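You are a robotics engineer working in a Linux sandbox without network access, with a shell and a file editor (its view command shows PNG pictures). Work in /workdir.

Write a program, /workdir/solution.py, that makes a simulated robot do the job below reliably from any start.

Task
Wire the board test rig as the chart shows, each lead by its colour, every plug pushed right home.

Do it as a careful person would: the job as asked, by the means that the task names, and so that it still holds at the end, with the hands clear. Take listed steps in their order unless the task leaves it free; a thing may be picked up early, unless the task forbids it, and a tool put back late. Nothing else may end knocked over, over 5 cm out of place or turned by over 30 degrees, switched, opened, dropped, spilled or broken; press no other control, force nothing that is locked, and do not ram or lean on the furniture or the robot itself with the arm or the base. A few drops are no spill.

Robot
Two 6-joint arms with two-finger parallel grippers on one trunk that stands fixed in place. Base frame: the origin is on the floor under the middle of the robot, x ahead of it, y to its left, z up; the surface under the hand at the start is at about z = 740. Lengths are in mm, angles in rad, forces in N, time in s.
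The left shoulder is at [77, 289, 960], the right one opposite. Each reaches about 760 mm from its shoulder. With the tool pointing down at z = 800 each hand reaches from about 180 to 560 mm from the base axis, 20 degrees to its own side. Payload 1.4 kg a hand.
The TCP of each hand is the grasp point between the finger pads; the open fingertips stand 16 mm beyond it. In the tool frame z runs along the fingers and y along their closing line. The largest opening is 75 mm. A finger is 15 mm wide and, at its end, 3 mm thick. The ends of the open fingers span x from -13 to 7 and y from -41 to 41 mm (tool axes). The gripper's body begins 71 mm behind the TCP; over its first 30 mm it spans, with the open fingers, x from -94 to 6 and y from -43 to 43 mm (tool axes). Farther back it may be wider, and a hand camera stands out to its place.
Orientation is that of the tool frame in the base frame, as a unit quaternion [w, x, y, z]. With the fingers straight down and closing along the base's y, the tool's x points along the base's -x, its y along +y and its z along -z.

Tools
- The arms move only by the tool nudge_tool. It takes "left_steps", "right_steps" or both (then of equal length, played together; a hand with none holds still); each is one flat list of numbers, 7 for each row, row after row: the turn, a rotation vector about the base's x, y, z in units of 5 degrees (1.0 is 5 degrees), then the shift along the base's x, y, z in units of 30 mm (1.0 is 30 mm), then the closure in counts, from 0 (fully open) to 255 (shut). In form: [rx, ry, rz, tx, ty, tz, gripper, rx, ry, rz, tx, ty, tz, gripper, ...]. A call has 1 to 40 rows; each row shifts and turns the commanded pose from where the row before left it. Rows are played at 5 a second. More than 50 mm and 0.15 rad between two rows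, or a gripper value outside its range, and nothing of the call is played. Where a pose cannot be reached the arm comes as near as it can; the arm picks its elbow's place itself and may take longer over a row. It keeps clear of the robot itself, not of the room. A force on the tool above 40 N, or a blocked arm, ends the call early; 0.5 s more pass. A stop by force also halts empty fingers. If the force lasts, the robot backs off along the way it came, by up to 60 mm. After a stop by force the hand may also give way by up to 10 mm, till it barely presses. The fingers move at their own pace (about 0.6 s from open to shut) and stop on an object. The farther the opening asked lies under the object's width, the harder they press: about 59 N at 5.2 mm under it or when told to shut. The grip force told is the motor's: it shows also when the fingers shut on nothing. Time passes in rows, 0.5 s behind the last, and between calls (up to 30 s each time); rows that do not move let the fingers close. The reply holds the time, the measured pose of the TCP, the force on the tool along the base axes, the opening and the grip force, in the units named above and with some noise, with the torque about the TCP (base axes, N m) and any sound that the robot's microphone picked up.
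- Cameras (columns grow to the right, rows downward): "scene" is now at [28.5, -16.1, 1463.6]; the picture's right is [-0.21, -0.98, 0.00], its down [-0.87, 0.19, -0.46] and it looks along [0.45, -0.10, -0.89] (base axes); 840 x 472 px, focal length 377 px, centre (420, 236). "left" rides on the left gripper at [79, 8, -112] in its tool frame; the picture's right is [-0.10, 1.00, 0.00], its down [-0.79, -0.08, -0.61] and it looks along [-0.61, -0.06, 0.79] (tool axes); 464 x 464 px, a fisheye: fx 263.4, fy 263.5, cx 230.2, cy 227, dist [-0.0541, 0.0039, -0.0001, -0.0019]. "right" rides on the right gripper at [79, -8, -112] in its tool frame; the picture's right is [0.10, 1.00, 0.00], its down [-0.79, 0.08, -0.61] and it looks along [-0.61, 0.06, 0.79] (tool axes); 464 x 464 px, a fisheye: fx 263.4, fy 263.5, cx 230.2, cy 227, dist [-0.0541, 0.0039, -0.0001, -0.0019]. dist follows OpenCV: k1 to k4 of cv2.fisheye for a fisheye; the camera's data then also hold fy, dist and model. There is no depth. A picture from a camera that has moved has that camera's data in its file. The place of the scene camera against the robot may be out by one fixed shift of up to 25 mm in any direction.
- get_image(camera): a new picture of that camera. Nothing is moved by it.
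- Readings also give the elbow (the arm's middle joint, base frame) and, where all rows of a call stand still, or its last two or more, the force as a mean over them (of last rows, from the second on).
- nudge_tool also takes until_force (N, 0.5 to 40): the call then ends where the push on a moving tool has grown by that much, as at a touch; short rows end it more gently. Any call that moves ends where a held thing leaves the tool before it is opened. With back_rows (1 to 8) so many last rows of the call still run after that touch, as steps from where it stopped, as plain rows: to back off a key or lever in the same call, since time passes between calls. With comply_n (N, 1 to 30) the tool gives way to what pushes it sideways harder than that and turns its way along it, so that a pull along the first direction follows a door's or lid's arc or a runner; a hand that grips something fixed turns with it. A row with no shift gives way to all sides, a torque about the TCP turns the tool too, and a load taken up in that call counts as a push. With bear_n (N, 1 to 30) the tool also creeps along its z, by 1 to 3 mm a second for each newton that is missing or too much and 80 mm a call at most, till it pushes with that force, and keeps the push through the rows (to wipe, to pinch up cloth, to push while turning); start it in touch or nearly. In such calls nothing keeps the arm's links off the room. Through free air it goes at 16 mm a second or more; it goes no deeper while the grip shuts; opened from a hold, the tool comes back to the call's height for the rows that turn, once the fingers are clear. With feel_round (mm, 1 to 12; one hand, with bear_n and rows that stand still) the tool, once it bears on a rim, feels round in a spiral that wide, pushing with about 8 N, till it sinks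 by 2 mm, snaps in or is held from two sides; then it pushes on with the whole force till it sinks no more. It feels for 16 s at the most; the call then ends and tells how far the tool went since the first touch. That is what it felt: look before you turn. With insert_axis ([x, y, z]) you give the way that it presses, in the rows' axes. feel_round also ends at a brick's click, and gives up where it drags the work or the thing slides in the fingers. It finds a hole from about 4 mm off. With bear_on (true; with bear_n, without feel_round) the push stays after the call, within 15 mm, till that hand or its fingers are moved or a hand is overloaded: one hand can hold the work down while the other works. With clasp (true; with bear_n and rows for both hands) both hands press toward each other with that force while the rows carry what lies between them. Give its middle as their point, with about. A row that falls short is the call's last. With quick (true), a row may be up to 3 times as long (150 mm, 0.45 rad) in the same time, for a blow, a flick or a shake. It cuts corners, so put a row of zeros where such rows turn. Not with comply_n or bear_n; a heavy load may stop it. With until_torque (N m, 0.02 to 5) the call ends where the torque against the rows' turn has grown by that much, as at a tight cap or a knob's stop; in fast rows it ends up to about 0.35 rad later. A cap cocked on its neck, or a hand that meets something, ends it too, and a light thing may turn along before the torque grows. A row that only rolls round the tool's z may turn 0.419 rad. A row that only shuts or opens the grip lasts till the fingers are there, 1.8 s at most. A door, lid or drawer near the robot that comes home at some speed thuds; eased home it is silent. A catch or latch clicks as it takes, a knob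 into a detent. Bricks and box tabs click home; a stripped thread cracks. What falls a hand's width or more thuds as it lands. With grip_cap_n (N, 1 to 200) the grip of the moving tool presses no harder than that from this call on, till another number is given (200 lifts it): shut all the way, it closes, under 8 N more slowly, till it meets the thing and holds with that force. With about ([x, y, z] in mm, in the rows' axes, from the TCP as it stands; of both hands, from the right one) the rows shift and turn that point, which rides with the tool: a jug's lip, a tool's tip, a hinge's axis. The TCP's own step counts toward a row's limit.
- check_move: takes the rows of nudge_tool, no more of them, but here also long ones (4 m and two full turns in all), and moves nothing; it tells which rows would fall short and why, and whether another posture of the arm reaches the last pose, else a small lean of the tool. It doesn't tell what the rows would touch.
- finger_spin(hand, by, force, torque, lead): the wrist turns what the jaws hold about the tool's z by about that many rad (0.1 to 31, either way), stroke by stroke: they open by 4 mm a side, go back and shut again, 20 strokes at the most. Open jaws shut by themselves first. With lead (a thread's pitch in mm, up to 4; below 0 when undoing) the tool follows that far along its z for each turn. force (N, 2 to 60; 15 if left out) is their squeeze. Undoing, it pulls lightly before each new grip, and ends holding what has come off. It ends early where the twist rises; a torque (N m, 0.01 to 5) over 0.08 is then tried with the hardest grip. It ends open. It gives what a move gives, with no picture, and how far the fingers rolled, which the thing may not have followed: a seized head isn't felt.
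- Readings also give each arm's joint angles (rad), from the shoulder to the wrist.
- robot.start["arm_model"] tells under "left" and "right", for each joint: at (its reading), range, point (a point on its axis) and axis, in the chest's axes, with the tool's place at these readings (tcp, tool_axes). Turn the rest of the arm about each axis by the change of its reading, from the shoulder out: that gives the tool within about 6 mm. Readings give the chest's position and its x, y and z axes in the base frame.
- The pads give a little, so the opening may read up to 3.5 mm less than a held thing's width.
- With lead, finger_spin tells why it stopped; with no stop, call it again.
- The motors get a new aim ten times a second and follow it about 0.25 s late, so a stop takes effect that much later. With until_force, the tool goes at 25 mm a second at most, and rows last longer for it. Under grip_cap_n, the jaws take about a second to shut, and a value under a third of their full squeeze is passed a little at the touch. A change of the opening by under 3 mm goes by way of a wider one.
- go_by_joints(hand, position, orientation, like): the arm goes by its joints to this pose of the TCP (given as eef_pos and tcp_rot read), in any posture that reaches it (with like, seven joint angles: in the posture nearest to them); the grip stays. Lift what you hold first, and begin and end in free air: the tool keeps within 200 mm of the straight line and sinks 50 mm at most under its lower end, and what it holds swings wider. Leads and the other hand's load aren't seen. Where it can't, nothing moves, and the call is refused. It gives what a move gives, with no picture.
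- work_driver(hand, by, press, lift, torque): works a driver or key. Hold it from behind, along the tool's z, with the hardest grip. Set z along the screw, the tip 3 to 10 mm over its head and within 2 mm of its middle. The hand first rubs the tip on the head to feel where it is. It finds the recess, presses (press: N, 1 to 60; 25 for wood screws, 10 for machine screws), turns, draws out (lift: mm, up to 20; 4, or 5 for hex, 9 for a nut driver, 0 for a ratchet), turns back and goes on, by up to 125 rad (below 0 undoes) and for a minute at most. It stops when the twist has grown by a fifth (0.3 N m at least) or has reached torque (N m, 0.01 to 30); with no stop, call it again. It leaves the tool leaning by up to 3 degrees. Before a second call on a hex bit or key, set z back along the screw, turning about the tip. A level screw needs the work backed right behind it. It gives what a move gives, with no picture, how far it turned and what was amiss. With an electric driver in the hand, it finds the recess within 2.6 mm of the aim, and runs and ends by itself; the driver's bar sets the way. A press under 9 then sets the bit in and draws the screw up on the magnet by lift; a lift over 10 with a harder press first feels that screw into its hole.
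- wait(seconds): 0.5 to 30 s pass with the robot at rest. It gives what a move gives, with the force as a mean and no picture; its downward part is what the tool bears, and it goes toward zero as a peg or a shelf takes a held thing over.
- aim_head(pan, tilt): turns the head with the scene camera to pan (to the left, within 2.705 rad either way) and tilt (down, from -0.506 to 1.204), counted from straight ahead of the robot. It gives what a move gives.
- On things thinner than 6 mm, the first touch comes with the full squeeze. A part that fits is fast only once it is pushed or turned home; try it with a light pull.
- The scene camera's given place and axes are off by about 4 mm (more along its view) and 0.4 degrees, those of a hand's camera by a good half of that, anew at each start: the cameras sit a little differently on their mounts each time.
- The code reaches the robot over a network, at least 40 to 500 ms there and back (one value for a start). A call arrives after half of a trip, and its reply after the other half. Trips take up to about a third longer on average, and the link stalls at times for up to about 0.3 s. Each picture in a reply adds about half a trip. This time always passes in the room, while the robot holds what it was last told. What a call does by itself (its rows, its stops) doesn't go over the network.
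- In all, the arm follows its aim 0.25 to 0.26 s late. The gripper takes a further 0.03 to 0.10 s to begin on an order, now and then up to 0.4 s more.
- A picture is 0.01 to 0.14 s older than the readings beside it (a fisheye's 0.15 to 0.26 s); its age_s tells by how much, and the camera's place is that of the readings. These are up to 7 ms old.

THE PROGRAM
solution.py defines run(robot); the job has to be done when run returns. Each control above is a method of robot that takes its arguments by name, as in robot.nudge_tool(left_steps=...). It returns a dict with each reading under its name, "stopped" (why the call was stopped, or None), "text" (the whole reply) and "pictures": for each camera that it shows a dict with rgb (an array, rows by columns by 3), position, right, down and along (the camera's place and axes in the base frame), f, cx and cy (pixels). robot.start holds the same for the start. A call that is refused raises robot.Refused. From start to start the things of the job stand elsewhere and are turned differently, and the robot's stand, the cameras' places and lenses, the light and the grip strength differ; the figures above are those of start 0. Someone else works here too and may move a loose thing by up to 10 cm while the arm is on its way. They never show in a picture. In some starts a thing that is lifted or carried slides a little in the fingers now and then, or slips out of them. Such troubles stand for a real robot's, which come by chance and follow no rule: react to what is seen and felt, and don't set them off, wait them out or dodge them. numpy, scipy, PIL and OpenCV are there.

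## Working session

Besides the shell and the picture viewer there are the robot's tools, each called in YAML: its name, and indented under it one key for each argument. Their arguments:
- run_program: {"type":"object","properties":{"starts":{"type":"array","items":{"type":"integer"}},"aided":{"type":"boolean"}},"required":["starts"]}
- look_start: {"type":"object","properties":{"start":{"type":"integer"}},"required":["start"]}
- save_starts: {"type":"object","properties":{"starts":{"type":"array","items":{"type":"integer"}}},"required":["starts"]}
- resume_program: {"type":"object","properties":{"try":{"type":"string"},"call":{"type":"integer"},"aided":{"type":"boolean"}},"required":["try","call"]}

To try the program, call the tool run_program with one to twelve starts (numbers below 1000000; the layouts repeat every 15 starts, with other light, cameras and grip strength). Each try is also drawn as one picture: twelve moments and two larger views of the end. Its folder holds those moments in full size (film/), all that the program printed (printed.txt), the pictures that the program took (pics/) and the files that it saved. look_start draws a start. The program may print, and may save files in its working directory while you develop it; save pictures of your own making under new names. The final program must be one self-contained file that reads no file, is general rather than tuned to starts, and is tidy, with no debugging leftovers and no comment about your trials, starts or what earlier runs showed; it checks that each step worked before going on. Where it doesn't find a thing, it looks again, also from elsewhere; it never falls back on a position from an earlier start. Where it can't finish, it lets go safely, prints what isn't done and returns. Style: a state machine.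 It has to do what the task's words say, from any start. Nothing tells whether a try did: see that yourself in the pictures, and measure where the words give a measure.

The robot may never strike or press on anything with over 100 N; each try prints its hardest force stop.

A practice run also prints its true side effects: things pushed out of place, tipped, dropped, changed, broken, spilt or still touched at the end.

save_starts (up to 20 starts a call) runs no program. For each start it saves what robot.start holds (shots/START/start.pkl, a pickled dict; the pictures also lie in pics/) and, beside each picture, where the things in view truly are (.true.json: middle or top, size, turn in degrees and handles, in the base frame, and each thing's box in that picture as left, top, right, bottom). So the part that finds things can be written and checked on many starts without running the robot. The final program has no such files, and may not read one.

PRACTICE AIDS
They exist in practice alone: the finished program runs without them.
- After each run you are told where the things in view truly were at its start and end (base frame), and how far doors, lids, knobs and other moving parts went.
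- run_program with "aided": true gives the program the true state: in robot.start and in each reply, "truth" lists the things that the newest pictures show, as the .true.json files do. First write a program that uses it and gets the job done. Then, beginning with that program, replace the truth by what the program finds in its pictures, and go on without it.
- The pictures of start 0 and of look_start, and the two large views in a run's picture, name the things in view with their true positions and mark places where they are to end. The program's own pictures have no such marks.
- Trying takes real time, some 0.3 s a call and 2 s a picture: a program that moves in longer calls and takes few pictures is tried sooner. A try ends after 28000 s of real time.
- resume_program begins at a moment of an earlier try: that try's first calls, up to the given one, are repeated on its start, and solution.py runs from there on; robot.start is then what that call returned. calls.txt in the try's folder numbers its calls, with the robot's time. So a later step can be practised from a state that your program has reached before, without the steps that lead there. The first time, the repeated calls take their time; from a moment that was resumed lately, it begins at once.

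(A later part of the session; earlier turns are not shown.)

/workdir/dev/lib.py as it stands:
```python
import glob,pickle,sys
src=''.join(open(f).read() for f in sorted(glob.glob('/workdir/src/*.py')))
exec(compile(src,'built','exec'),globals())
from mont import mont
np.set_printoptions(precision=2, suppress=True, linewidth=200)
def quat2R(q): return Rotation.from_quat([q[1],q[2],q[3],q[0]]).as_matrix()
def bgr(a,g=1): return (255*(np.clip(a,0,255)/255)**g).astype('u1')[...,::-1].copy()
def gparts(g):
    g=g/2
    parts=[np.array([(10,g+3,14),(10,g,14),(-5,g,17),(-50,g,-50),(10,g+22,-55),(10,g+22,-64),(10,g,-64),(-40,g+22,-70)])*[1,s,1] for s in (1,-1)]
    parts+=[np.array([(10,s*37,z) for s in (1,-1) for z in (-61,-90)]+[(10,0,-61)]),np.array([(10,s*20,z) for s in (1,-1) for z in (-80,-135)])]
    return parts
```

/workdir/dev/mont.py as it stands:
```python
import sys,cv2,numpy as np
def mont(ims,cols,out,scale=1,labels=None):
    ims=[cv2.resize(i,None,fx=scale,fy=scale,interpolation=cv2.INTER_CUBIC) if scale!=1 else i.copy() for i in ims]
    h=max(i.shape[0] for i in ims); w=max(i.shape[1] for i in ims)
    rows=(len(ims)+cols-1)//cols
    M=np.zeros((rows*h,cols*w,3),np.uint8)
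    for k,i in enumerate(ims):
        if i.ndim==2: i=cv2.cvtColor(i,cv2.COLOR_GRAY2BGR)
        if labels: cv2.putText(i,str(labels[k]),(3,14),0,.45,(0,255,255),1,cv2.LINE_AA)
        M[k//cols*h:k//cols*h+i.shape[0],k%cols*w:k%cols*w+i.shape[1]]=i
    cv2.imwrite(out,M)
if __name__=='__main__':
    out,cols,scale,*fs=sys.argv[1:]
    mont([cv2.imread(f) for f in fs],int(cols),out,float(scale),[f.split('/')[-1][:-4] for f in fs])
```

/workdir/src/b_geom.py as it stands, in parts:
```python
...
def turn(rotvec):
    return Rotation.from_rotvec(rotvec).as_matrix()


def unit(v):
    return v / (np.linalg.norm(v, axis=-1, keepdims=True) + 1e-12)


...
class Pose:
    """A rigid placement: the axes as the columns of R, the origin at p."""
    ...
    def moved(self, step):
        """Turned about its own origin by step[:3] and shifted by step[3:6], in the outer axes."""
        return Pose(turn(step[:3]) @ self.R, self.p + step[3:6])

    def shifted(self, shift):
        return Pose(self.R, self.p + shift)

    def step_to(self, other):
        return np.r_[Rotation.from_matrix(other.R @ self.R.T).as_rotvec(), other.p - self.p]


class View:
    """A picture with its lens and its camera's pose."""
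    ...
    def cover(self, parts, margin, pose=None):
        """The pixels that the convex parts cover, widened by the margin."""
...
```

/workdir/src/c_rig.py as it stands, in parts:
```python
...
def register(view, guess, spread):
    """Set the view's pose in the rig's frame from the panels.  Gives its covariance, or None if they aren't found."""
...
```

```bash
cd /workdir; cat > src/e_arm.py <<'EOF'

# ---------------------------------------------------------------- the arms

REAL_JOINTS = [0, 1, 3, 4, 5, 6]
TOOL_DOWN = np.diag([-1.0, 1.0, -1.0])
FULL_OPENING = 75.0
PLAY = np.array([0.003, 0.007, 0.006, 0.005, 0.005, 0.006])  # how far each joint trails its command
Sighting = namedtuple("Sighting", "joints jacobian travel error covariance")


def heading(yaw, pitch=0.0, roll=0.0):
    """Axes whose x points along the yaw, raised by the pitch and rolled about itself."""
    return Rotation.from_euler("ZYX", [yaw, -pitch, roll]).as_matrix()


def gripper_parts(gap):
    """Convex parts, in the tool's frame, that hide what the gripper hides from its camera."""
    g = gap / 2
    finger = np.array([(10, g + 3, 14), (10, g, 14), (-5, g, 17), (-50, g, -50), (10, g + 22, -55),
                       (10, g + 22, -64), (10, g, -64), (-40, g + 22, -70)])
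    body = [(10, y, z) for y in (-37, 0, 37) for z in (-61, -90)]
    wrist = [(10, y, z) for y in (-20, 20) for z in (-80, -135)]
    return [finger, finger * [1, -1, 1], np.array(body), np.array(wrist)]


class Chain:
    """An arm's kinematics in the base frame; twists are turn first, then shift."""

    def __init__(self, model, chest):
        self.rest = np.array(model["at"])[REAL_JOINTS]
        self.limits = np.array(model["range"])[REAL_JOINTS]
        self.axes = unit(np.array(model["axis"])[REAL_JOINTS]) @ chest.R.T
        self.points = chest(np.array(model["point"])[REAL_JOINTS])
        self.tool = chest @ Pose(Rotation.from_matrix(np.array(model["tool_axes"]).T).as_matrix(), model["tcp"])

    def forward(self, joints):
        """The tool's pose and its Jacobian."""
        frame, axes, points = Pose(np.eye(3), np.zeros(3)), [], []
        for axis, point, R in zip(self.axes, self.points, turn(self.axes * (joints - self.rest)[:, None])):
            axes.append(frame.R @ axis)
            points.append(frame(point))
            frame = frame @ Pose(R, point - R @ point)
        pose, axes = frame @ self.tool, np.array(axes)
        return pose, np.vstack([axes.T, np.cross(axes, pose.p - np.array(points)).T])

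    def inverse(self, pose, joints):
        """The joints that come nearest to the pose, and by how many mm they miss it."""
        scale = np.array([150, 150, 150, 1, 1, 1])
        for _ in range(60):
            at, jacobian = self.forward(joints)
            miss, jacobian = at.step_to(pose) * scale, jacobian * scale[:, None]
            if np.abs(miss).max() < 0.002:
                break
            step = np.linalg.solve(jacobian.T @ jacobian + 50 * np.eye(6), jacobian.T @ miss)
            joints = np.clip(joints + step * min(1, 0.3 / np.abs(step).max()), *self.limits.T)
        return joints, np.linalg.norm(miss)


class Arm:
    """One arm: moves it, and learns from its camera how its true pose differs from its readings."""

    def __init__(self, robot, hand):
        self.robot, self.hand = robot, hand
        start = robot.start
        self.chain = Chain(start["arm_model"][hand], Pose(np.array(start["chest axes"]).T, start["chest position"]))
        self.rig = None  # the rig's pose in the base frame
        self.sightings = []
        self.travel = 0.0
        self.read = None
        self.note(start)
        self.command = self.read
        self.mount = self.read.inv() @ View(start["pictures"][hand]).told
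        self.closure = 255 * (1 - min(self.gap / FULL_OPENING, 1))

    def note(self, reply):
        w, x, y, z = reply[self.hand + "_tcp_rot"]
        read = Pose(Rotation.from_quat([x, y, z, w]).as_matrix(), reply[self.hand + "_eef_pos"])
        self.travel += np.linalg.norm(read.p - (self.read or read).p)
        self.read = read
        self.joints = self.chain.inverse(read, np.array(reply[self.hand + "_joint angles"])[REAL_JOINTS])[0]
        self.gap = reply[self.hand + "_finger_gap"]
        self.force = np.array(reply[self.hand + "_wrist_force"])
        self.reply = reply

    @staticmethod
    def kinship(a, b):
        """Covariance between the pose errors at two sightings: joint offsets, a shift, sag, and backlash."""
        offsets = np.radians([0.4, 1, 1, 2.5, 2.5, 2.5]) ** 2
        near = np.exp(-0.5 * np.sum((a.joints - b.joints) ** 2) / 0.5 ** 2)
        recent = np.exp(-abs(a.travel - b.travel) / 25)
        turn_part = 0.008 ** 2 + near * 0.008 ** 2 + recent * 0.004 ** 2
        shift_part = 10 ** 2 + near * 2 ** 2 + recent * 1.2 ** 2
        return (a.jacobian * offsets) @ b.jacobian.T + np.diag([turn_part] * 3 + [shift_part] * 3)

    def error_at(self, joints, ahead=0.0):
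        """The expected step from the read to the true tool pose at these joints, and its spread."""
        here = Sighting(joints, self.chain.forward(joints)[1], self.travel + ahead, None, None)
        own = self.kinship(here, here)
        if not self.sightings:
            return np.zeros(6), np.sqrt(np.diag(own))
        cross = np.hstack([self.kinship(here, s) for s in self.sightings])
        gain = cross @ self.inverse_kinship
        return gain @ np.concatenate([s.error for s in self.sightings]), np.sqrt(np.diag(own - gain @ cross.T))

    def learn(self, true, covariance):
        sighting = Sighting(self.joints, self.chain.forward(self.joints)[1], self.travel,
                            self.read.step_to(self.rig @ true), covariance)
        kept = [s for s in self.sightings if np.abs(s.joints - self.joints).max() > 0.05]
        self.sightings = kept[-24:] + [sighting]
        table = np.block([[self.kinship(a, b) + (a is b) * a.covariance for b in self.sightings]
                          for a in self.sightings])
        self.inverse_kinship = np.linalg.inv(table)

    @property
    def pose(self):
        """The tool's true pose in the rig's frame, as well as it is known."""
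        return self.rig.inv() @ self.read.moved(self.error_at(self.joints)[0])

    def reading_for(self, pose):
        """What the arm would read with its tool truly at this pose of the rig's frame."""
        wanted = self.rig @ pose
        joints = self.chain.inverse(wanted, self.joints)[0]
        ahead = np.linalg.norm(self.pose.p - pose.p)
        joints = self.chain.inverse(wanted.moved(-self.error_at(joints, ahead)[0]), joints)[0]
        return wanted.moved(-self.error_at(joints, ahead)[0])

    def look(self, hiding=()):
        """A picture from the hand, placed in the rig's frame; view.registered tells if the panels fixed it."""
        view = View(self.robot.get_image(camera=self.hand)["pictures"][self.hand])
        rows, columns = np.indices(view.hidden.shape)
        view.rim = np.hypot(columns - view.centre[0], rows - view.centre[1]) > 248
        view.gripper = view.cover(gripper_parts(self.gap), 7, self.mount)
        view.pose = guess = self.pose @ self.mount
        view.hidden = view.rim | view.gripper | view.cover(hiding, 3)
        spread = 1.5 * self.error_at(self.joints)[1] + np.r_[[0.004] * 3, [1.0] * 3]
        covariance = register(view, guess, spread)
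        view.registered = covariance is not None
        if view.registered:
            tool = view.pose @ self.mount.inv()
            lever = np.eye(6)
            lever[3:, :3] = np.cross(np.eye(3), tool.p - view.pose.p).T
            lever = np.kron(np.eye(2), self.rig.R) @ lever
            self.learn(tool, lever @ covariance @ lever.T + np.diag([0.0003] * 3 + [0.03] * 3) ** 2)
        view.hidden = view.rim | view.gripper
        view.tool = view.pose @ self.mount.inv()
        return view

    def play(self, commands, **options):
        """Send a row for each commanded pose.  Gives the reason if the call was stopped."""
        rows, before = [], self.command
        for command in commands:
            step = before.step_to(command)
            rows += [*np.degrees(step[:3]) / 5, *step[3:] / 30, self.closure]
            before = command
        reply = self.robot.nudge_tool(**{self.hand + "_steps": [float(v) for v in rows]}, **options)
        self.note(reply)
        self.command = self.read if reply["stopped"] else before
        return reply["stopped"]

    def path(self, goals, stride):
        """Commands that lead through the goals in rows of at most that stride."""
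        commands, before = [], self.command
        for goal in goals:
            step = before.step_to(goal)
            count = int(max(np.linalg.norm(step[3:]) / stride, np.linalg.norm(step[:3]) / 0.11)) + 1
            commands += [before.moved(step * k / count) for k in range(1, count + 1)]
            before = goal
        return commands

    def run(self, goals, stride=25.0, **options):
        commands = self.path(goals, stride)
        for first in range(0, len(commands), 40):
            stopped = self.play(commands[first:first + 40], **options)
            if stopped:
                return stopped
        return None

    def go(self, *poses, stride=25.0, **options):
        """Move the tool through true poses of the rig's frame."""
        return self.run([self.reading_for(pose) for pose in poses], stride, **options)

    def set_gap(self, gap):
        self.closure = float(np.clip(255 * (1 - gap / FULL_OPENING), 0, 255))

    def grip(self, gap):
        self.set_gap(gap)
        self.play([self.command])

EOF
cat > dev/harness.py <<'EOF'

# ================================================================ development harness
import pickle as _pk, os as _os
np.set_printoptions(precision=2, suppress=True, linewidth=220)
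class Rec:
    """Counts and records the calls."""
    class Refused(Exception): pass
    def __init__(s, robot, n=0):
        s._r=robot; s.start=robot.start; s.Refused=robot.Refused; s.n=n; s.t=0; s.calls=[]; s.truth=None
    def __getattr__(s,name):
        if name.startswith('_'): raise AttributeError(name)
        def call(**kw):
            r=getattr(s._r,name)(**kw); s.n+=1; s.t=r.get('time_s',s.t); s.truth=r.get('truth',s.truth)
            s.calls.append((s.n,name,kw,{k:v for k,v in r.items() if k not in('pictures',)}))
            return r
        return call
    def __getstate__(s): return {}
_VIEWS=[]
_look=Arm.look
def _logged_look(self,*a,**k):
    v=_look(self,*a,**k); v.n=self.robot.n
    _VIEWS.append(dict(n=v.n,hand=self.hand,rgb=v.rgb.astype('u1'),R=v.pose.R,p=v.pose.p,told=(v.told.R,v.told.p),tool=(v.tool.R,v.tool.p),gap=self.gap,reg=v.registered,share=v.share,like=v.likeness,
        read=(self.read.R,self.read.p),cmd=(self.command.R,self.command.p),joints=self.joints,lens=(v.focal,v.centre,v.fisheye),tag=getattr(self,'tag',''),truth=self.robot.truth))
    return v
Arm.look=_logged_look
def _save(rec):
    _pk.dump(dict(views=_VIEWS,calls=rec.calls,start={k:v for k,v in rec.start.items() if k!='pictures'}),open('log.pkl','wb'))
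def _state(a): return {k:(('P',v.R,v.p) if isinstance(v,Pose) else [tuple(s) for s in v] if k=='sightings' else v.__dict__|{'tool':(v.tool.R,v.tool.p)} if k=='chain' else v) for k,v in a.__dict__.items() if k not in('robot','reply')}
def _unstate(d,robot):
    a=Arm.__new__(Arm); a.robot=robot
    for k,v in d.items():
        if isinstance(v,tuple) and v[0]=='P': v=Pose(v[1],v[2])
        if k=='sightings': v=[Sighting(*s) for s in v]
        if k=='chain': c=Chain.__new__(Chain); c.__dict__=dict(v); c.tool=Pose(*v['tool']); v=c
        setattr(a,k,v)
    return a
def ypr(R):
    e=Rotation.from_matrix(R@TOOL_DOWN).as_euler('ZYX',degrees=True); return e*[1,-1,1]
EOF
cat >> dev/lib.py <<'EOF'
def load(run):
    L=pickle.load(open(f'/workdir/runs/{run}/log.pkl','rb')); out={}
    for d in L['views']:
        f,c,k=d['lens']; R,p=d['told']
        v=View(dict(rgb=d['rgb'],f=f[0],fy=f[1],cx=c[0],cy=c[1],dist=k,model='fisheye' if k is not None else None,right=R[:,0],down=R[:,1],along=R[:,2],position=p))
        v.pose=Pose(d['R'],d['p']); v.d=d; v.n=d['n']; v.registered=d['reg']
        if k is not None:
            v.tool=Pose(*d['tool']); v.mount=v.tool.inv()@v.pose
            rows,columns=np.indices(v.hidden.shape); v.rim=np.hypot(columns-c[0],rows-c[1])>248; v.gripper=v.cover(gripper_parts(d['gap']),7,v.mount); v.hidden=v.rim|v.gripper
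        out[v.n]=v
    return out,L
EOF
cat > dev/e1.py <<'EOF'
def run(robot):
    rec=Rec(robot)
    try:
        A={h:Arm(rec,h) for h in HANDS}
        for a in A.values(): a.rig=Pose(np.eye(3),[518.3,7.3,740])
        A['left'].run([Pose(TOOL_DOWN,[200,400,1000])])
        th=np.radians(28)
        for hand,c,yaw,front,r,py in [('right',(473,-311),-3,14,5.5,-292),('right',(460,-67),13,16,4.5,-115),('right',(338,2),-19,14,6,-69),('left',(437,149),24,14,6,168)]:
            a=A[hand]; yaw=np.radians(yaw)
            if hand=='left': A['right'].run([Pose(TOOL_DOWN,[200,-400,1000])])
            f=np.array([c[0]-518.3,c[1]-7.3,r])+heading(yaw)[:,0]*front
            G=Pose(heading(yaw,th)@TOOL_DOWN,f-18*heading(yaw)[:,0]+(18.5-r)*Z)
            a.set_gap(32)
            a.go(Pose(a.pose.R,a.pose.p*[1,1,0]+max(120,a.pose.p[2])*Z),G.shifted([-20,0,110]),G.shifted([-10,0,45])); v=a.look()
            a.go(G.shifted(14*Z)); v=a.look(); print('hover',v.n,v.registered,a.pose.p-G.p,ypr(a.pose.R))
            s=a.go(G.shifted(-8*Z),stride=2.5,until_force=5); v=a.look(); print('touch',v.n,s,a.pose.p-G.p,ypr(a.pose.R),a.force); print(a.reply['text'][:300])
            a.play([a.command]*2); print('still',a.pose.p-G.p,a.force)
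            a.grip(0); v=a.look(); print('grip',v.n,a.gap,a.pose.p-G.p,ypr(a.pose.R),a.force)
            hold=v.tool.inv()@Pose(heading(yaw),f)
            at=lambda x,z=0: Pose(np.eye(3),[x,py,28+z])@hold.inv()
            a.go(a.pose.shifted(25*Z),stride=10); v=a.look(); print('lift',v.n,a.gap)
            a.go(at(-90),stride=10); v=a.look(); print('far',v.n)
            a.go(at(-30),stride=10); v=a.look(); print('near',v.n,(a.pose@hold).p)
            a.go(at(-16),stride=3); v=a.look(); print('near',v.n,(a.pose@hold).p)
            _pk.dump((rec.n,{h:_state(b) for h,b in A.items()},(hold.R,hold.p)),open(f'ck{rec.n}.pkl','wb'))
            for k in range(2):
                e=(a.pose@hold).p-[-15+k,py,28]; a.run([a.command.shifted(-e)],3); v=a.look(); print('  servo',v.n,(a.pose@hold).p)
            s=a.run([a.command.shifted(22*X)],2,until_force=12); v=a.look(); print('push',v.n,s,(a.pose@hold).p,a.force)
            s=a.run([a.command.shifted(0*X)]*2,2,bear_n=12,feel_round=4,insert_axis=[1,0,0]); v=a.look(); print('feel',v.n,s,(a.pose@hold).p,a.force); print([l for l in a.reply['text'].split('\n') if not l.startswith(('left','right','chest','head'))])
            a.command=a.read
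            a.grip(30); v=a.look()
            a.go(a.pose.shifted([-25,0,40]),stride=10); v=a.look(); print('off',v.n)
    finally: _save(rec)
EOF
cat src/*.py dev/harness.py dev/e1.py > solution.py
```

```text
(no output)
```

run_program:
  starts: [0]
  aided: true

```text
start 0: the program ran to its end; ended at 170 s after 118 calls; force stops 1, the hardest at 40 N; side effects: none; picture: runs/007_start0/film.png
truly, at the start (base frame, mm): red lead middle [344.0, 137.0, 743.0]; red plug middle [414.0, 200.0, 746.0], turned -66.0 degrees; red plug middle [437.0, 149.0, 746.0], turned -66.0 degrees; black lead middle [245.0, 6.0, 742.0]; black plug middle [338.0, 2.0, 746.0], turned -109.0 degrees; black plug middle [319.0, -51.0, 746.0], turned -110.0 degrees; blue lead middle [365.0, -48.0, 743.0]; blue plug middle [448.0, -12.0, 744.0], turned -77.0 degrees; blue plug middle [460.0, -67.0, 744.0], turned -77.0 degrees; yellow lead middle [384.0, -278.0, 743.0]; yellow plug middle [476.0, -255.0, 745.0], turned -93.0 degrees; yellow plug middle [473.0, -311.0, 745.0], turned -93.0 degrees; orange back cover middle [416.0, -500.0, 768.0], turned -90.0 degrees
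truly, at the end (base frame, mm): red lead middle [376.0, 191.0, 743.0]; red plug middle [457.0, 235.0, 746.0], turned -80.0 degrees; red plug middle [471.0, 183.0, 746.0], turned -79.0 degrees; black lead middle [245.0, 6.0, 742.0]; black plug middle [338.0, 2.0, 746.0], turned -110.0 degrees; black plug middle [319.0, -51.0, 746.0], turned -110.0 degrees; blue lead middle [365.0, -48.0, 743.0]; blue plug middle [448.0, -12.0, 744.0], turned -77.0 degrees; blue plug middle [460.0, -67.0, 744.0], turned -77.0 degrees; yellow lead middle [384.0, -278.0, 743.0]; yellow plug middle [476.0, -255.0, 745.0], turned -93.0 degrees; yellow plug middle [473.0, -311.0, 745.0], turned -93.0 degrees; orange back cover middle [416.0, -500.0, 768.0], turned -90.0 degrees; rugged phone middle [435.0, -500.0, 759.0], turned -90.0 degrees; wiring chart middle [806.0, 64.0, 873.0], turned -89.0 degrees; burnt port board middle [365.0, -640.0, 756.0], turned -90.0 degrees
sh 53 None [   6.24 -114.85   28.94] [-8.7 -1.5  0.5]
feel 55 None [  87.24 -115.03   32.38] [-3.2 -0.7  0.3]
['time_s: 78.2', 'stops so far: 1, the hardest at 40 N']
off 59
hover 63 True [ 0.16 -0.18 13.  ] [-19.16  28.18   0.19]
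touch 65 stopped in row 3 (right hand): the force on the tool changed by as much as was asked; the commanded pose now lies on the row's line, as far along as the tool got [ 0.18 -1.    9.47] [-19.06  28.05  -0.  ] [ 0.4  1.  -0.9]
time_s: 88.6
left_eef_pos: [200.1, 401.9, 1000.2]
left_tcp_rot: [-0.002, 0.001, 1.0, 0.006]
left_wrist_force: [0.7, -0.8, 0.7]
left_wrist_torque: [0.02, 0.0, -0.01]
left_finger_gap: 75.1
left_grip_force: 0.1
left_joint angles: [-0.496, -0.236, 0.0, 1.953, 1.421, 1.583, -0.497]
left_elbow: [23.9, 279
still [-0.36 -2.48  8.88] [-0.4 -0.1 -0.4]
grip 68 0.0 [ 3.44  1.46 15.7 ] [-19.06  28.33   0.59] [0.6 0.1 0.7]
lift 70 0.0
far 72
near 74 [-30.17 -69.52  30.74]
near 76 [-16.81 -69.94  30.01]
  servo 78 [-15.   -69.46  28.72]
  servo 80 [-13.34 -68.51  28.51]
push 82 None [ -7.19 -68.43  28.48] [-10.4  -3.6   3.3]
feel 84 None [-17.38 -71.22  32.51] [-21.5  -2.    8.3]
['time_s: 121.7', 'the right tool went since the first touch: [-2.2, -1.5, 5.7]', 'stops so far: 1, the hardest at 40 N']
off 88
hover 93 True [ 2.75  4.91 14.83] [24.6  27.79  0.72]
touch 95 stopped in row 7 (left hand): the force on the tool changed by as much as was asked; the commanded pose now lies on the row's line, as far along as the tool got [2.87 4.54 2.27] [24.31 27.54  0.81] [ 1.3 -0.4 -0.8]
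time_s: 137.5
left_eef_pos: [430.7, 140.9, 768.6]
left_tcp_rot: [0.249, -0.197, 0.947, 0.041]
left_wrist_force: [1.3, -0.4, -0.8]
left_wrist_torque: [-0.04, -0.02, -0.02]
left_finger_gap: 31.4
left_grip_force: 0.0
left_joint angles: [0.483, 0.586, 0.0, 1.993, 0.209, 1.948, 0.826]
left_elbow: [206.9,
still [2.56 4.54 2.19] [ 0.9 -0.9 -0.6]
grip 98 10.4 [2.01 4.77 2.1 ] [24.11 27.4   1.12] [-0.2 -0.4  0. ]
lift 100 10.0
far 102
near 104 [-31.91 165.67  31.32]
near 106 [-17.7  165.99  30.84]
  servo 108 [-15.8  168.51  27.18]
  servo 110 [-12.65 168.12  27.91]
push 112 stopped in row 12 (left hand): the force on the tool changed by as much as was asked; the commanded pose now lies on the row's line, as far along as the tool got [-17.95 169.65  22.09] [-1.   0.3 -0.1]
feel 114 None [-27.56 171.21  29.72] [-9.9 -0.9 11. ]
['time_s: 167.0', 'the left tool went since the first touch: [-6.3, 0.8, 8.9]', 'stops so far: 1, the hardest at 40 N']
off 118
```

```bash
cd /workdir; grep -v -E '^(left_|right_|time_s)' runs/007_start0/printed.txt | head -30 | cut -c1-260; cat > dev/sheet.py <<'EOF'
from lib import *
run=sys.argv[1]; mode=sys.argv[2]; V,L=load(run); ns=[int(a) for a in sys.argv[3:]] or list(V)
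ims=[]
for n in ns:
    v=V[n]; im=bgr(v.rgb,.7)[::-1,::-1]
    if mode=='z': im=cv2.resize(im[170:330,165:305],None,fx=2.2,fy=2.2,interpolation=cv2.INTER_CUBIC)
    ims.append(im.copy())
mont(ims,4 if mode=='f' else 6,'/workdir/v/a.png',1,[f"{n} {V[n].d['tag']}" for n in ns])
EOF
python3 -c "
import pickle; L=pickle.load(open('runs/007_start0/log.pkl','rb')); print([d['n'] for d in L['views']])"
```

```text
hover 5 False [-2.24 -1.68 14.98] [-2.73 27.94 -0.25]
touch 7 stopped in row 2 (right hand): the force on the tool changed by as much as was asked; the commanded pose now lies on the row's line, as far along as the tool got [-3.64 -1.89 12.  ] [-2.69 27.36 -0.37] [ 0.3  0.  -0.2]
still [-3.65 -1.89 12.  ] [-0.8  0.9 -0.8]
grip 10 0.0 [-2.44 -1.59 11.97] [-2.76 27.61 -0.12] [ 1.3 -0.4 -0.5]
lift 12 0.0
far 14
near 16 [ -27.44 -290.54   31.69]
near 18 [ -12.86 -289.82   31.86]
  servo 20 [ -13.81 -290.01   29.5 ]
  servo 22 [ -13.98 -291.37   28.72]
push 24 stopped in row 11 (right hand): the force on the tool changed by as much as was asked; the commanded pose now lies on the row's line, as far along as the tool got [ -12.58 -291.89   27.02] [ 0.8 -0.4 -0.2]
feel 26 None [ -25.   -292.76   34.35] [-12.4  -3.8   2.6]
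['time_s: 41.0', 'the right tool went since the first touch: [-5.6, 1.5, 9.2]']
off 30
hover 34 True [69.69 28.56 65.64] [11.8  44.8   6.24]
touch 36 stopped in row 2 (right hand): the force on the tool changed by as much as was asked; the commanded pose now lies on the row's line, as far along as the tool got [69.41 28.28 65.7 ] [11.73 44.76  6.47] [-1.9 -0.7 -0.6]
still [70.39 29.05 67.27] [-1.9 -1.9  0.9]
grip 39 0.0 [71.09 29.1  67.84] [11.74 44.68  6.45] [-0.7  0.   0.2]
lift 41 0.0
far 43
near 45 [ -29.02 -114.02   28.72]
near 47 [ -14.49 -113.81   28.08]
  servo 49 [ -14.3  -114.25   28.11]
  servo 51 [ -13.76 -115.61   28.12]
push 53 None [   6.24 -114.85   28.94] [-8.7 -1.5  0.5]
feel 55 None [  87.24 -115.03   32.38] [-3.2 -0.7  0.3]
['time_s: 78.2', 'stops so far: 1, the hardest at 40 N']
off 59
hover 63 True [ 0.16 -0.18 13.  ] [-19.16  28.18   0.19]
touch 65 stopped in row 3 (right hand): the force on the tool changed by as much as was asked; the commanded pose now lies on the row's line, as far along as the tool got [ 0.18 -1.    9.47] [-19.06  28.05  -0.  ] [ 0.4  1.  -0.9]
[3, 5, 7, 10, 12, 14, 16, 18, 20, 22, 24, 26, 28, 30, 32, 34, 36, 39, 41, 43, 45, 47, 49, 51, 53, 55, 57, 59, 61, 63, 65, 68, 70, 72, 74, 76, 78, 80, 82, 84, 86, 88, 91, 93, 95, 98, 100, 102, 104, 106, 108, 110, 112, 114, 116, 118]
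```

```bash
cd /workdir; python3 dev/sheet.py 007_start0 f 3 5 28 30 32 34 95 98 100 102 104 106; python3 - <<'EOF'
import sys; sys.path.insert(0,'dev')
from lib import *
V,L=load('007_start0')
for n,name,kw,r in L['calls']:
    if n in (29,31,33): print(n,len(kw['right_steps'])//7,r['stopped'],r['right_eef_pos'],r['right_wrist_force'],r['right_joint angles'])
print([(n,v.registered,round(v.d['share'],2),round(v.d['like'],2)) for n,v in V.items() if not v.registered or v.d['share']<.8])
EOF
```

```text
29 5 None [523.2, -267.6, 852.2] [-1.0, -1.0, -2.9] [0.061, 0.613, 0.0, 1.546, 0.576, 1.578, 0.108]
31 15 None [522.9, -36.1, 829.5] [1.2, 1.5, 0.9] [0.52, 0.656, 0.0, 1.751, -0.063, 1.651, 0.288]
33 2 stopped in row 2 (right hand): the force on the tool passed its limit at 40 N (the readings are from after the stop); the commanded pose is now the measured one [527.2, -33.1, 828.9] [1.7, 0.5, 1.6] [0.52, 0.67, 0.0, 1.735, -0.072, 1.651, 0.288]
[(5, False, np.float64(1.0), 0.41), (7, False, np.float64(1.0), 0.39), (10, False, np.float64(1.0), 0.46), (12, False, np.float64(1.0), 0.48), (55, False, 0.0, 0.0), (57, False, 0.0, 0.0), (59, False, 0.0, 0.0)]
```

View /workdir/v/a.png

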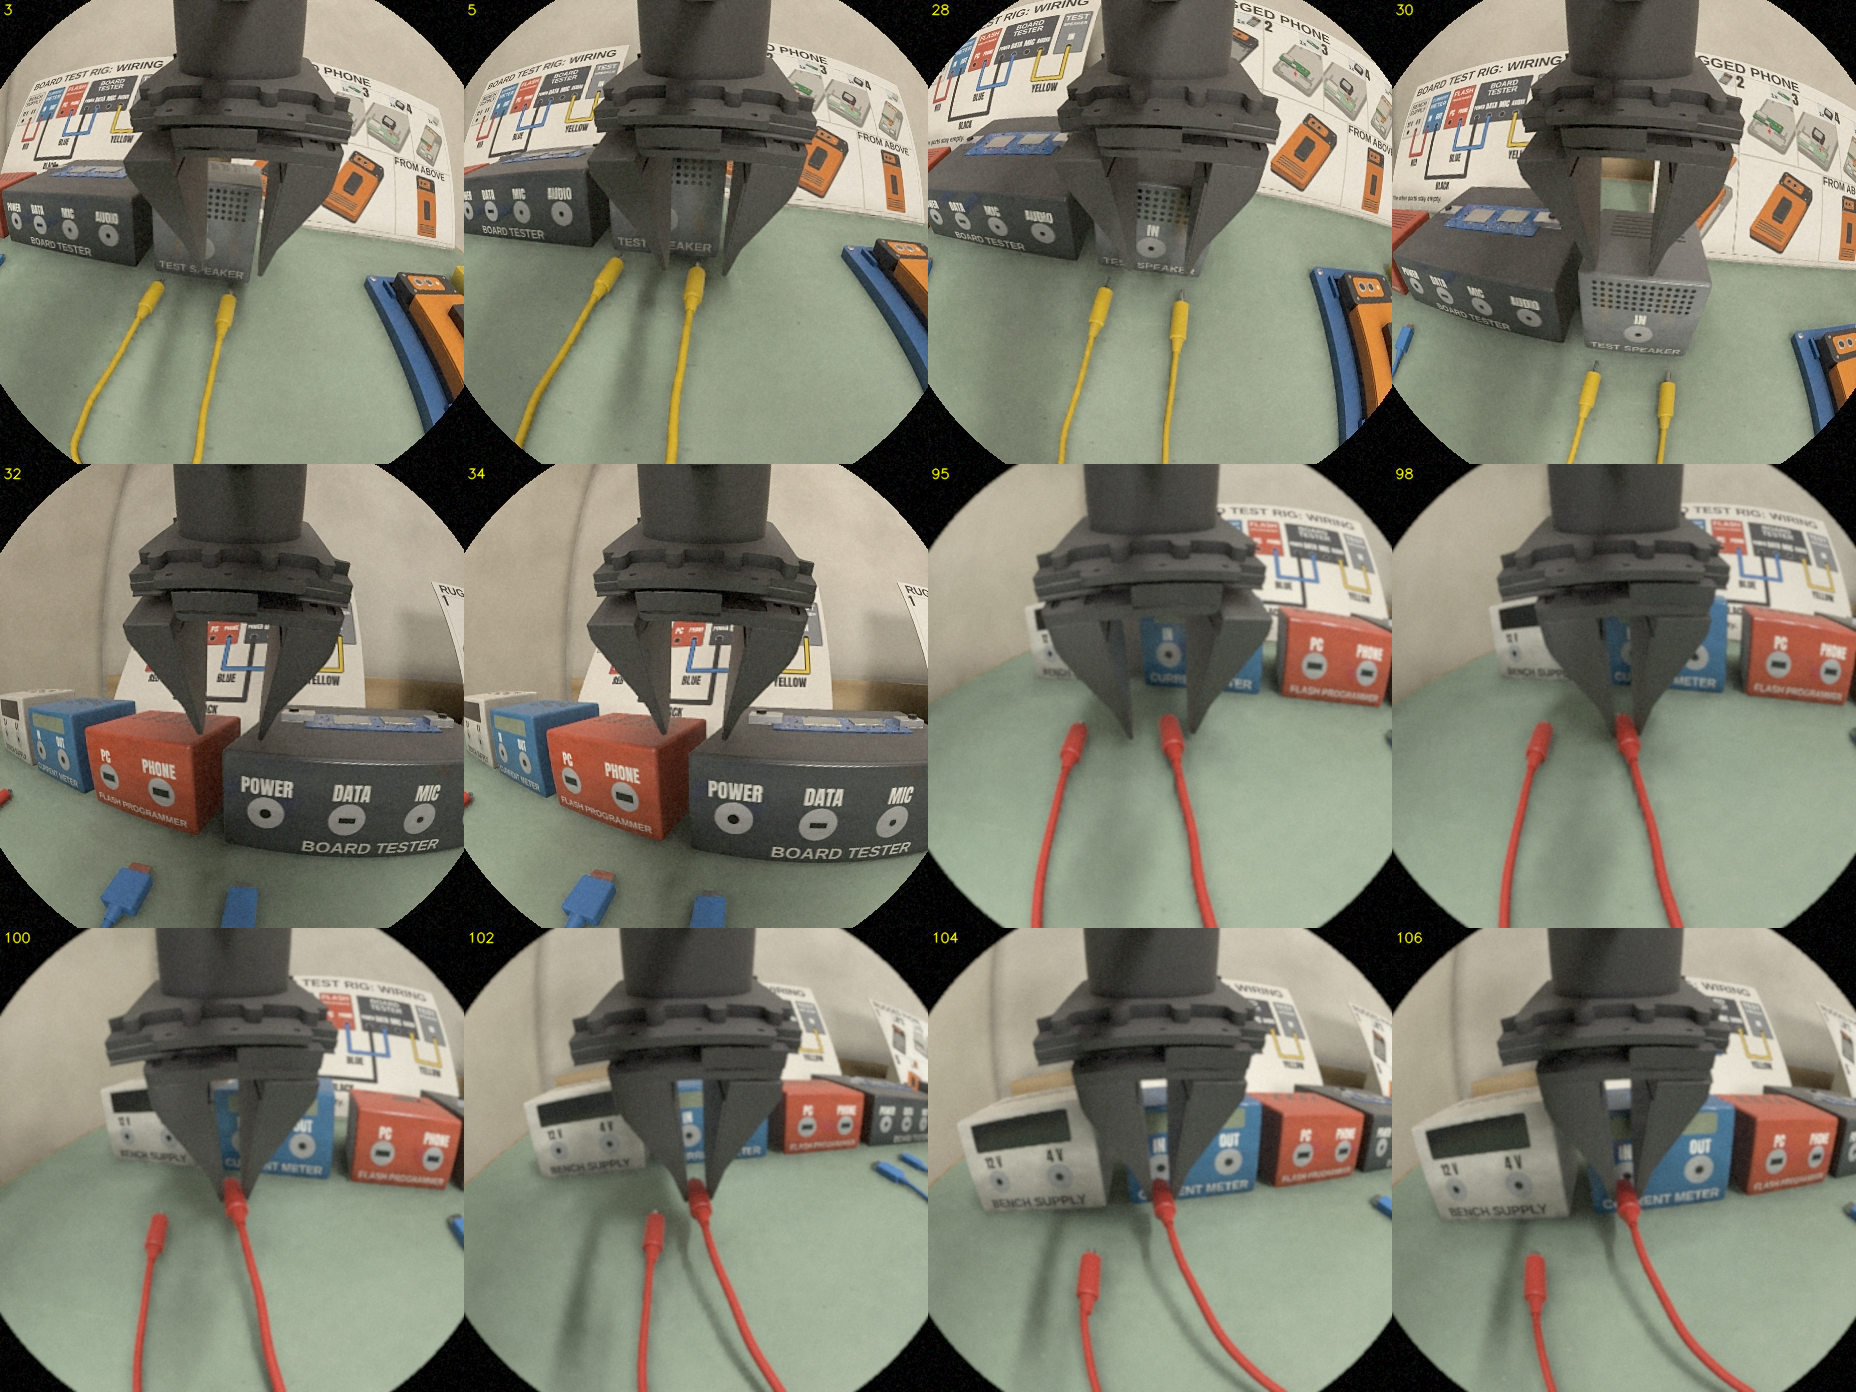

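```bash
cd /workdir; python3 - <<'EOF'
import sys; sys.path.insert(0,'dev')
from lib import *
V,L=load('007_start0')
def ypr(R): return Rotation.from_matrix(R@TOOL_DOWN).as_euler('ZYX',degrees=True)*[1,-1,1]
for n,name,kw,r in L['calls']:
    if n in (21,23,25,27,29,31,33,52,54,56,58,60,81,83,85,87,109,111,113,115,117):
        h='right' if 'right_steps' in kw else 'left'; s=np.array(kw[h+'_steps']).reshape(-1,7).sum(0)
        print(n,r['time_s'],'d',(s[:3]*5).round(1),(s[3:6]*30).round(1),'->',r[h+'_eef_pos'],ypr(quat2R(r[h+'_tcp_rot'])).round(1),r[h+'_wrist_force'],(r['stopped'] or '')[:40],[l for l in r['text'].split('\n') if not l.startswith(('left','right','chest','head','time','stop'))])
EOF
python3 dev/sheet.py 007_start0 z 95 98 100 102 104 106 108 110 112 114 116 118
```

```text
21 22.0 d [0. 0. 0.] [-0.2 -2.  -1.5] -> [486.4, -285.4, 794.6] [-4.  28.2  3.6] [0.5, 0.8, 1.0]  []
23 25.0 d [0. 0. 0.] [22.  0.  0.] -> [489.1, -285.6, 793.4] [-3.8 25.2  3.3] [0.8, -0.4, -0.2] stopped in row 11 (right hand): the forc []
25 41.0 d [0. 0. 0.] [0. 0. 0.] -> [484.4, -279.6, 802.1] [-4.2  9.9 -1.9] [-12.4, -3.8, 2.6]  ['the right tool went since the first touch: [-5.6, 1.5, 9.2]']
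27 42.3 d [0. 0. 0.] [0. 0. 0.] -> [485.2, -285.7, 804.3] [-4.  10.2 -2.4] [-10.9, -5.5, 6.0]  []
29 44.1 d [-0.6 -0.1  0.1] [-24.   -6.6  42.7] -> [523.2, -267.6, 852.2] [-3.1 23.3  2.2] [-1.0, -1.0, -2.9]  []
31 48.1 d [  5.7 -18.4  15.2] [-10.6 223.7 -39.9] -> [522.9, -36.1, 829.5] [ 6.3 44.6 12.2] [1.2, 1.5, 0.9]  []
33 49.5 d [ 0.5 -0.3 -0.1] [  9.2   1.7 -29.9] -> [527.2, -33.1, 828.9] [ 6.2 45.1 12.5] [1.7, 0.5, 1.6] stopped in row 2 (right hand): the force []
52 65.4 d [0. 0. 0.] [22.  0.  0.] -> [584.3, -92.7, 853.7] [-7.1 44.5 12.5] [-8.7, -1.5, 0.5]  []
54 78.2 d [0. 0. 0.] [0. 0. 0.] -> [665.4, -91.9, 855.7] [-7.1 44.7 12.6] [-3.2, -0.7, 0.3]  []
56 79.5 d [0. 0. 0.] [0. 0. 0.] -> [665.8, -92.0, 854.7] [-7.  44.8 12.5] [0.1, 0.5, 0.7]  []
58 81.4 d [-0.  -0.2 -0.1] [-23.6   0.4  39.8] -> [641.8, -94.6, 887.4] [-6.4 44.1 12. ] [11.7, 3.8, 0.1]  []
60 85.9 d [ -2.1  19.9 -21.2] [-319.1  103.2  -92.3] -> [322.3, 12.2, 801.9] [-23.2  26.1   4.1] [-0.9, 0.1, 1.1]  []
81 104.3 d [0. 0. 0.] [22.  0.  0.] -> [497.4, -54.1, 797.1] [-3.5 25.8  4.4] [-10.4, -3.6, 3.3]  []
83 121.7 d [0. 0. 0.] [0. 0. 0.] -> [497.9, -58.1, 800.7] [1.2 8.7 0.5] [-21.5, -2.0, 8.3]  ['the right tool went since the first touch: [-2.2, -1.5, 5.7]']
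85 122.8 d [0. 0. 0.] [0. 0. 0.] -> [497.2, -43.1, 801.9] [1.5 9.  3.5] [-10.2, 4.5, 9.9]  []
87 124.8 d [ 3.  -0.1  0.8] [-25.8  17.   41.6] -> [500.0, -41.3, 810.2] [-1.4 13.2  5.1] [0.5, 4.9, -0.5]  []
109 148.6 d [0. 0. 0.] [ 1.8 -0.5  0.8] -> [488.1, 173.4, 790.6] [-1.1 30.5  0.5] [-2.9, 0.1, 0.4]  []
111 152.1 d [0. 0. 0.] [22.  0.  0.] -> [485.2, 175.0, 785.2] [-2.4 25.2  1.2] [-1.0, 0.3, -0.1] stopped in row 12 (left hand): the force []
113 167.0 d [0. 0. 0.] [0. 0. 0.] -> [482.8, 177.8, 791.3] [-3.9  9.6  2.6] [-9.9, -0.9, 11.0]  ['the left tool went since the first touch: [-6.3, 0.8, 8.9]']
115 168.2 d [0. 0. 0.] [0. 0. 0.] -> [483.6, 169.8, 791.8] [-2.6  9.9  0.7] [-10.5, -1.8, 9.8]  []
117 169.9 d [-2.1 -0.1  1. ] [-24.7  -8.9  40.7] -> [496.9, 161.3, 813.2] [-0.1 17.5 -2.2] [1.7, -1.7, -1.6]  []
```

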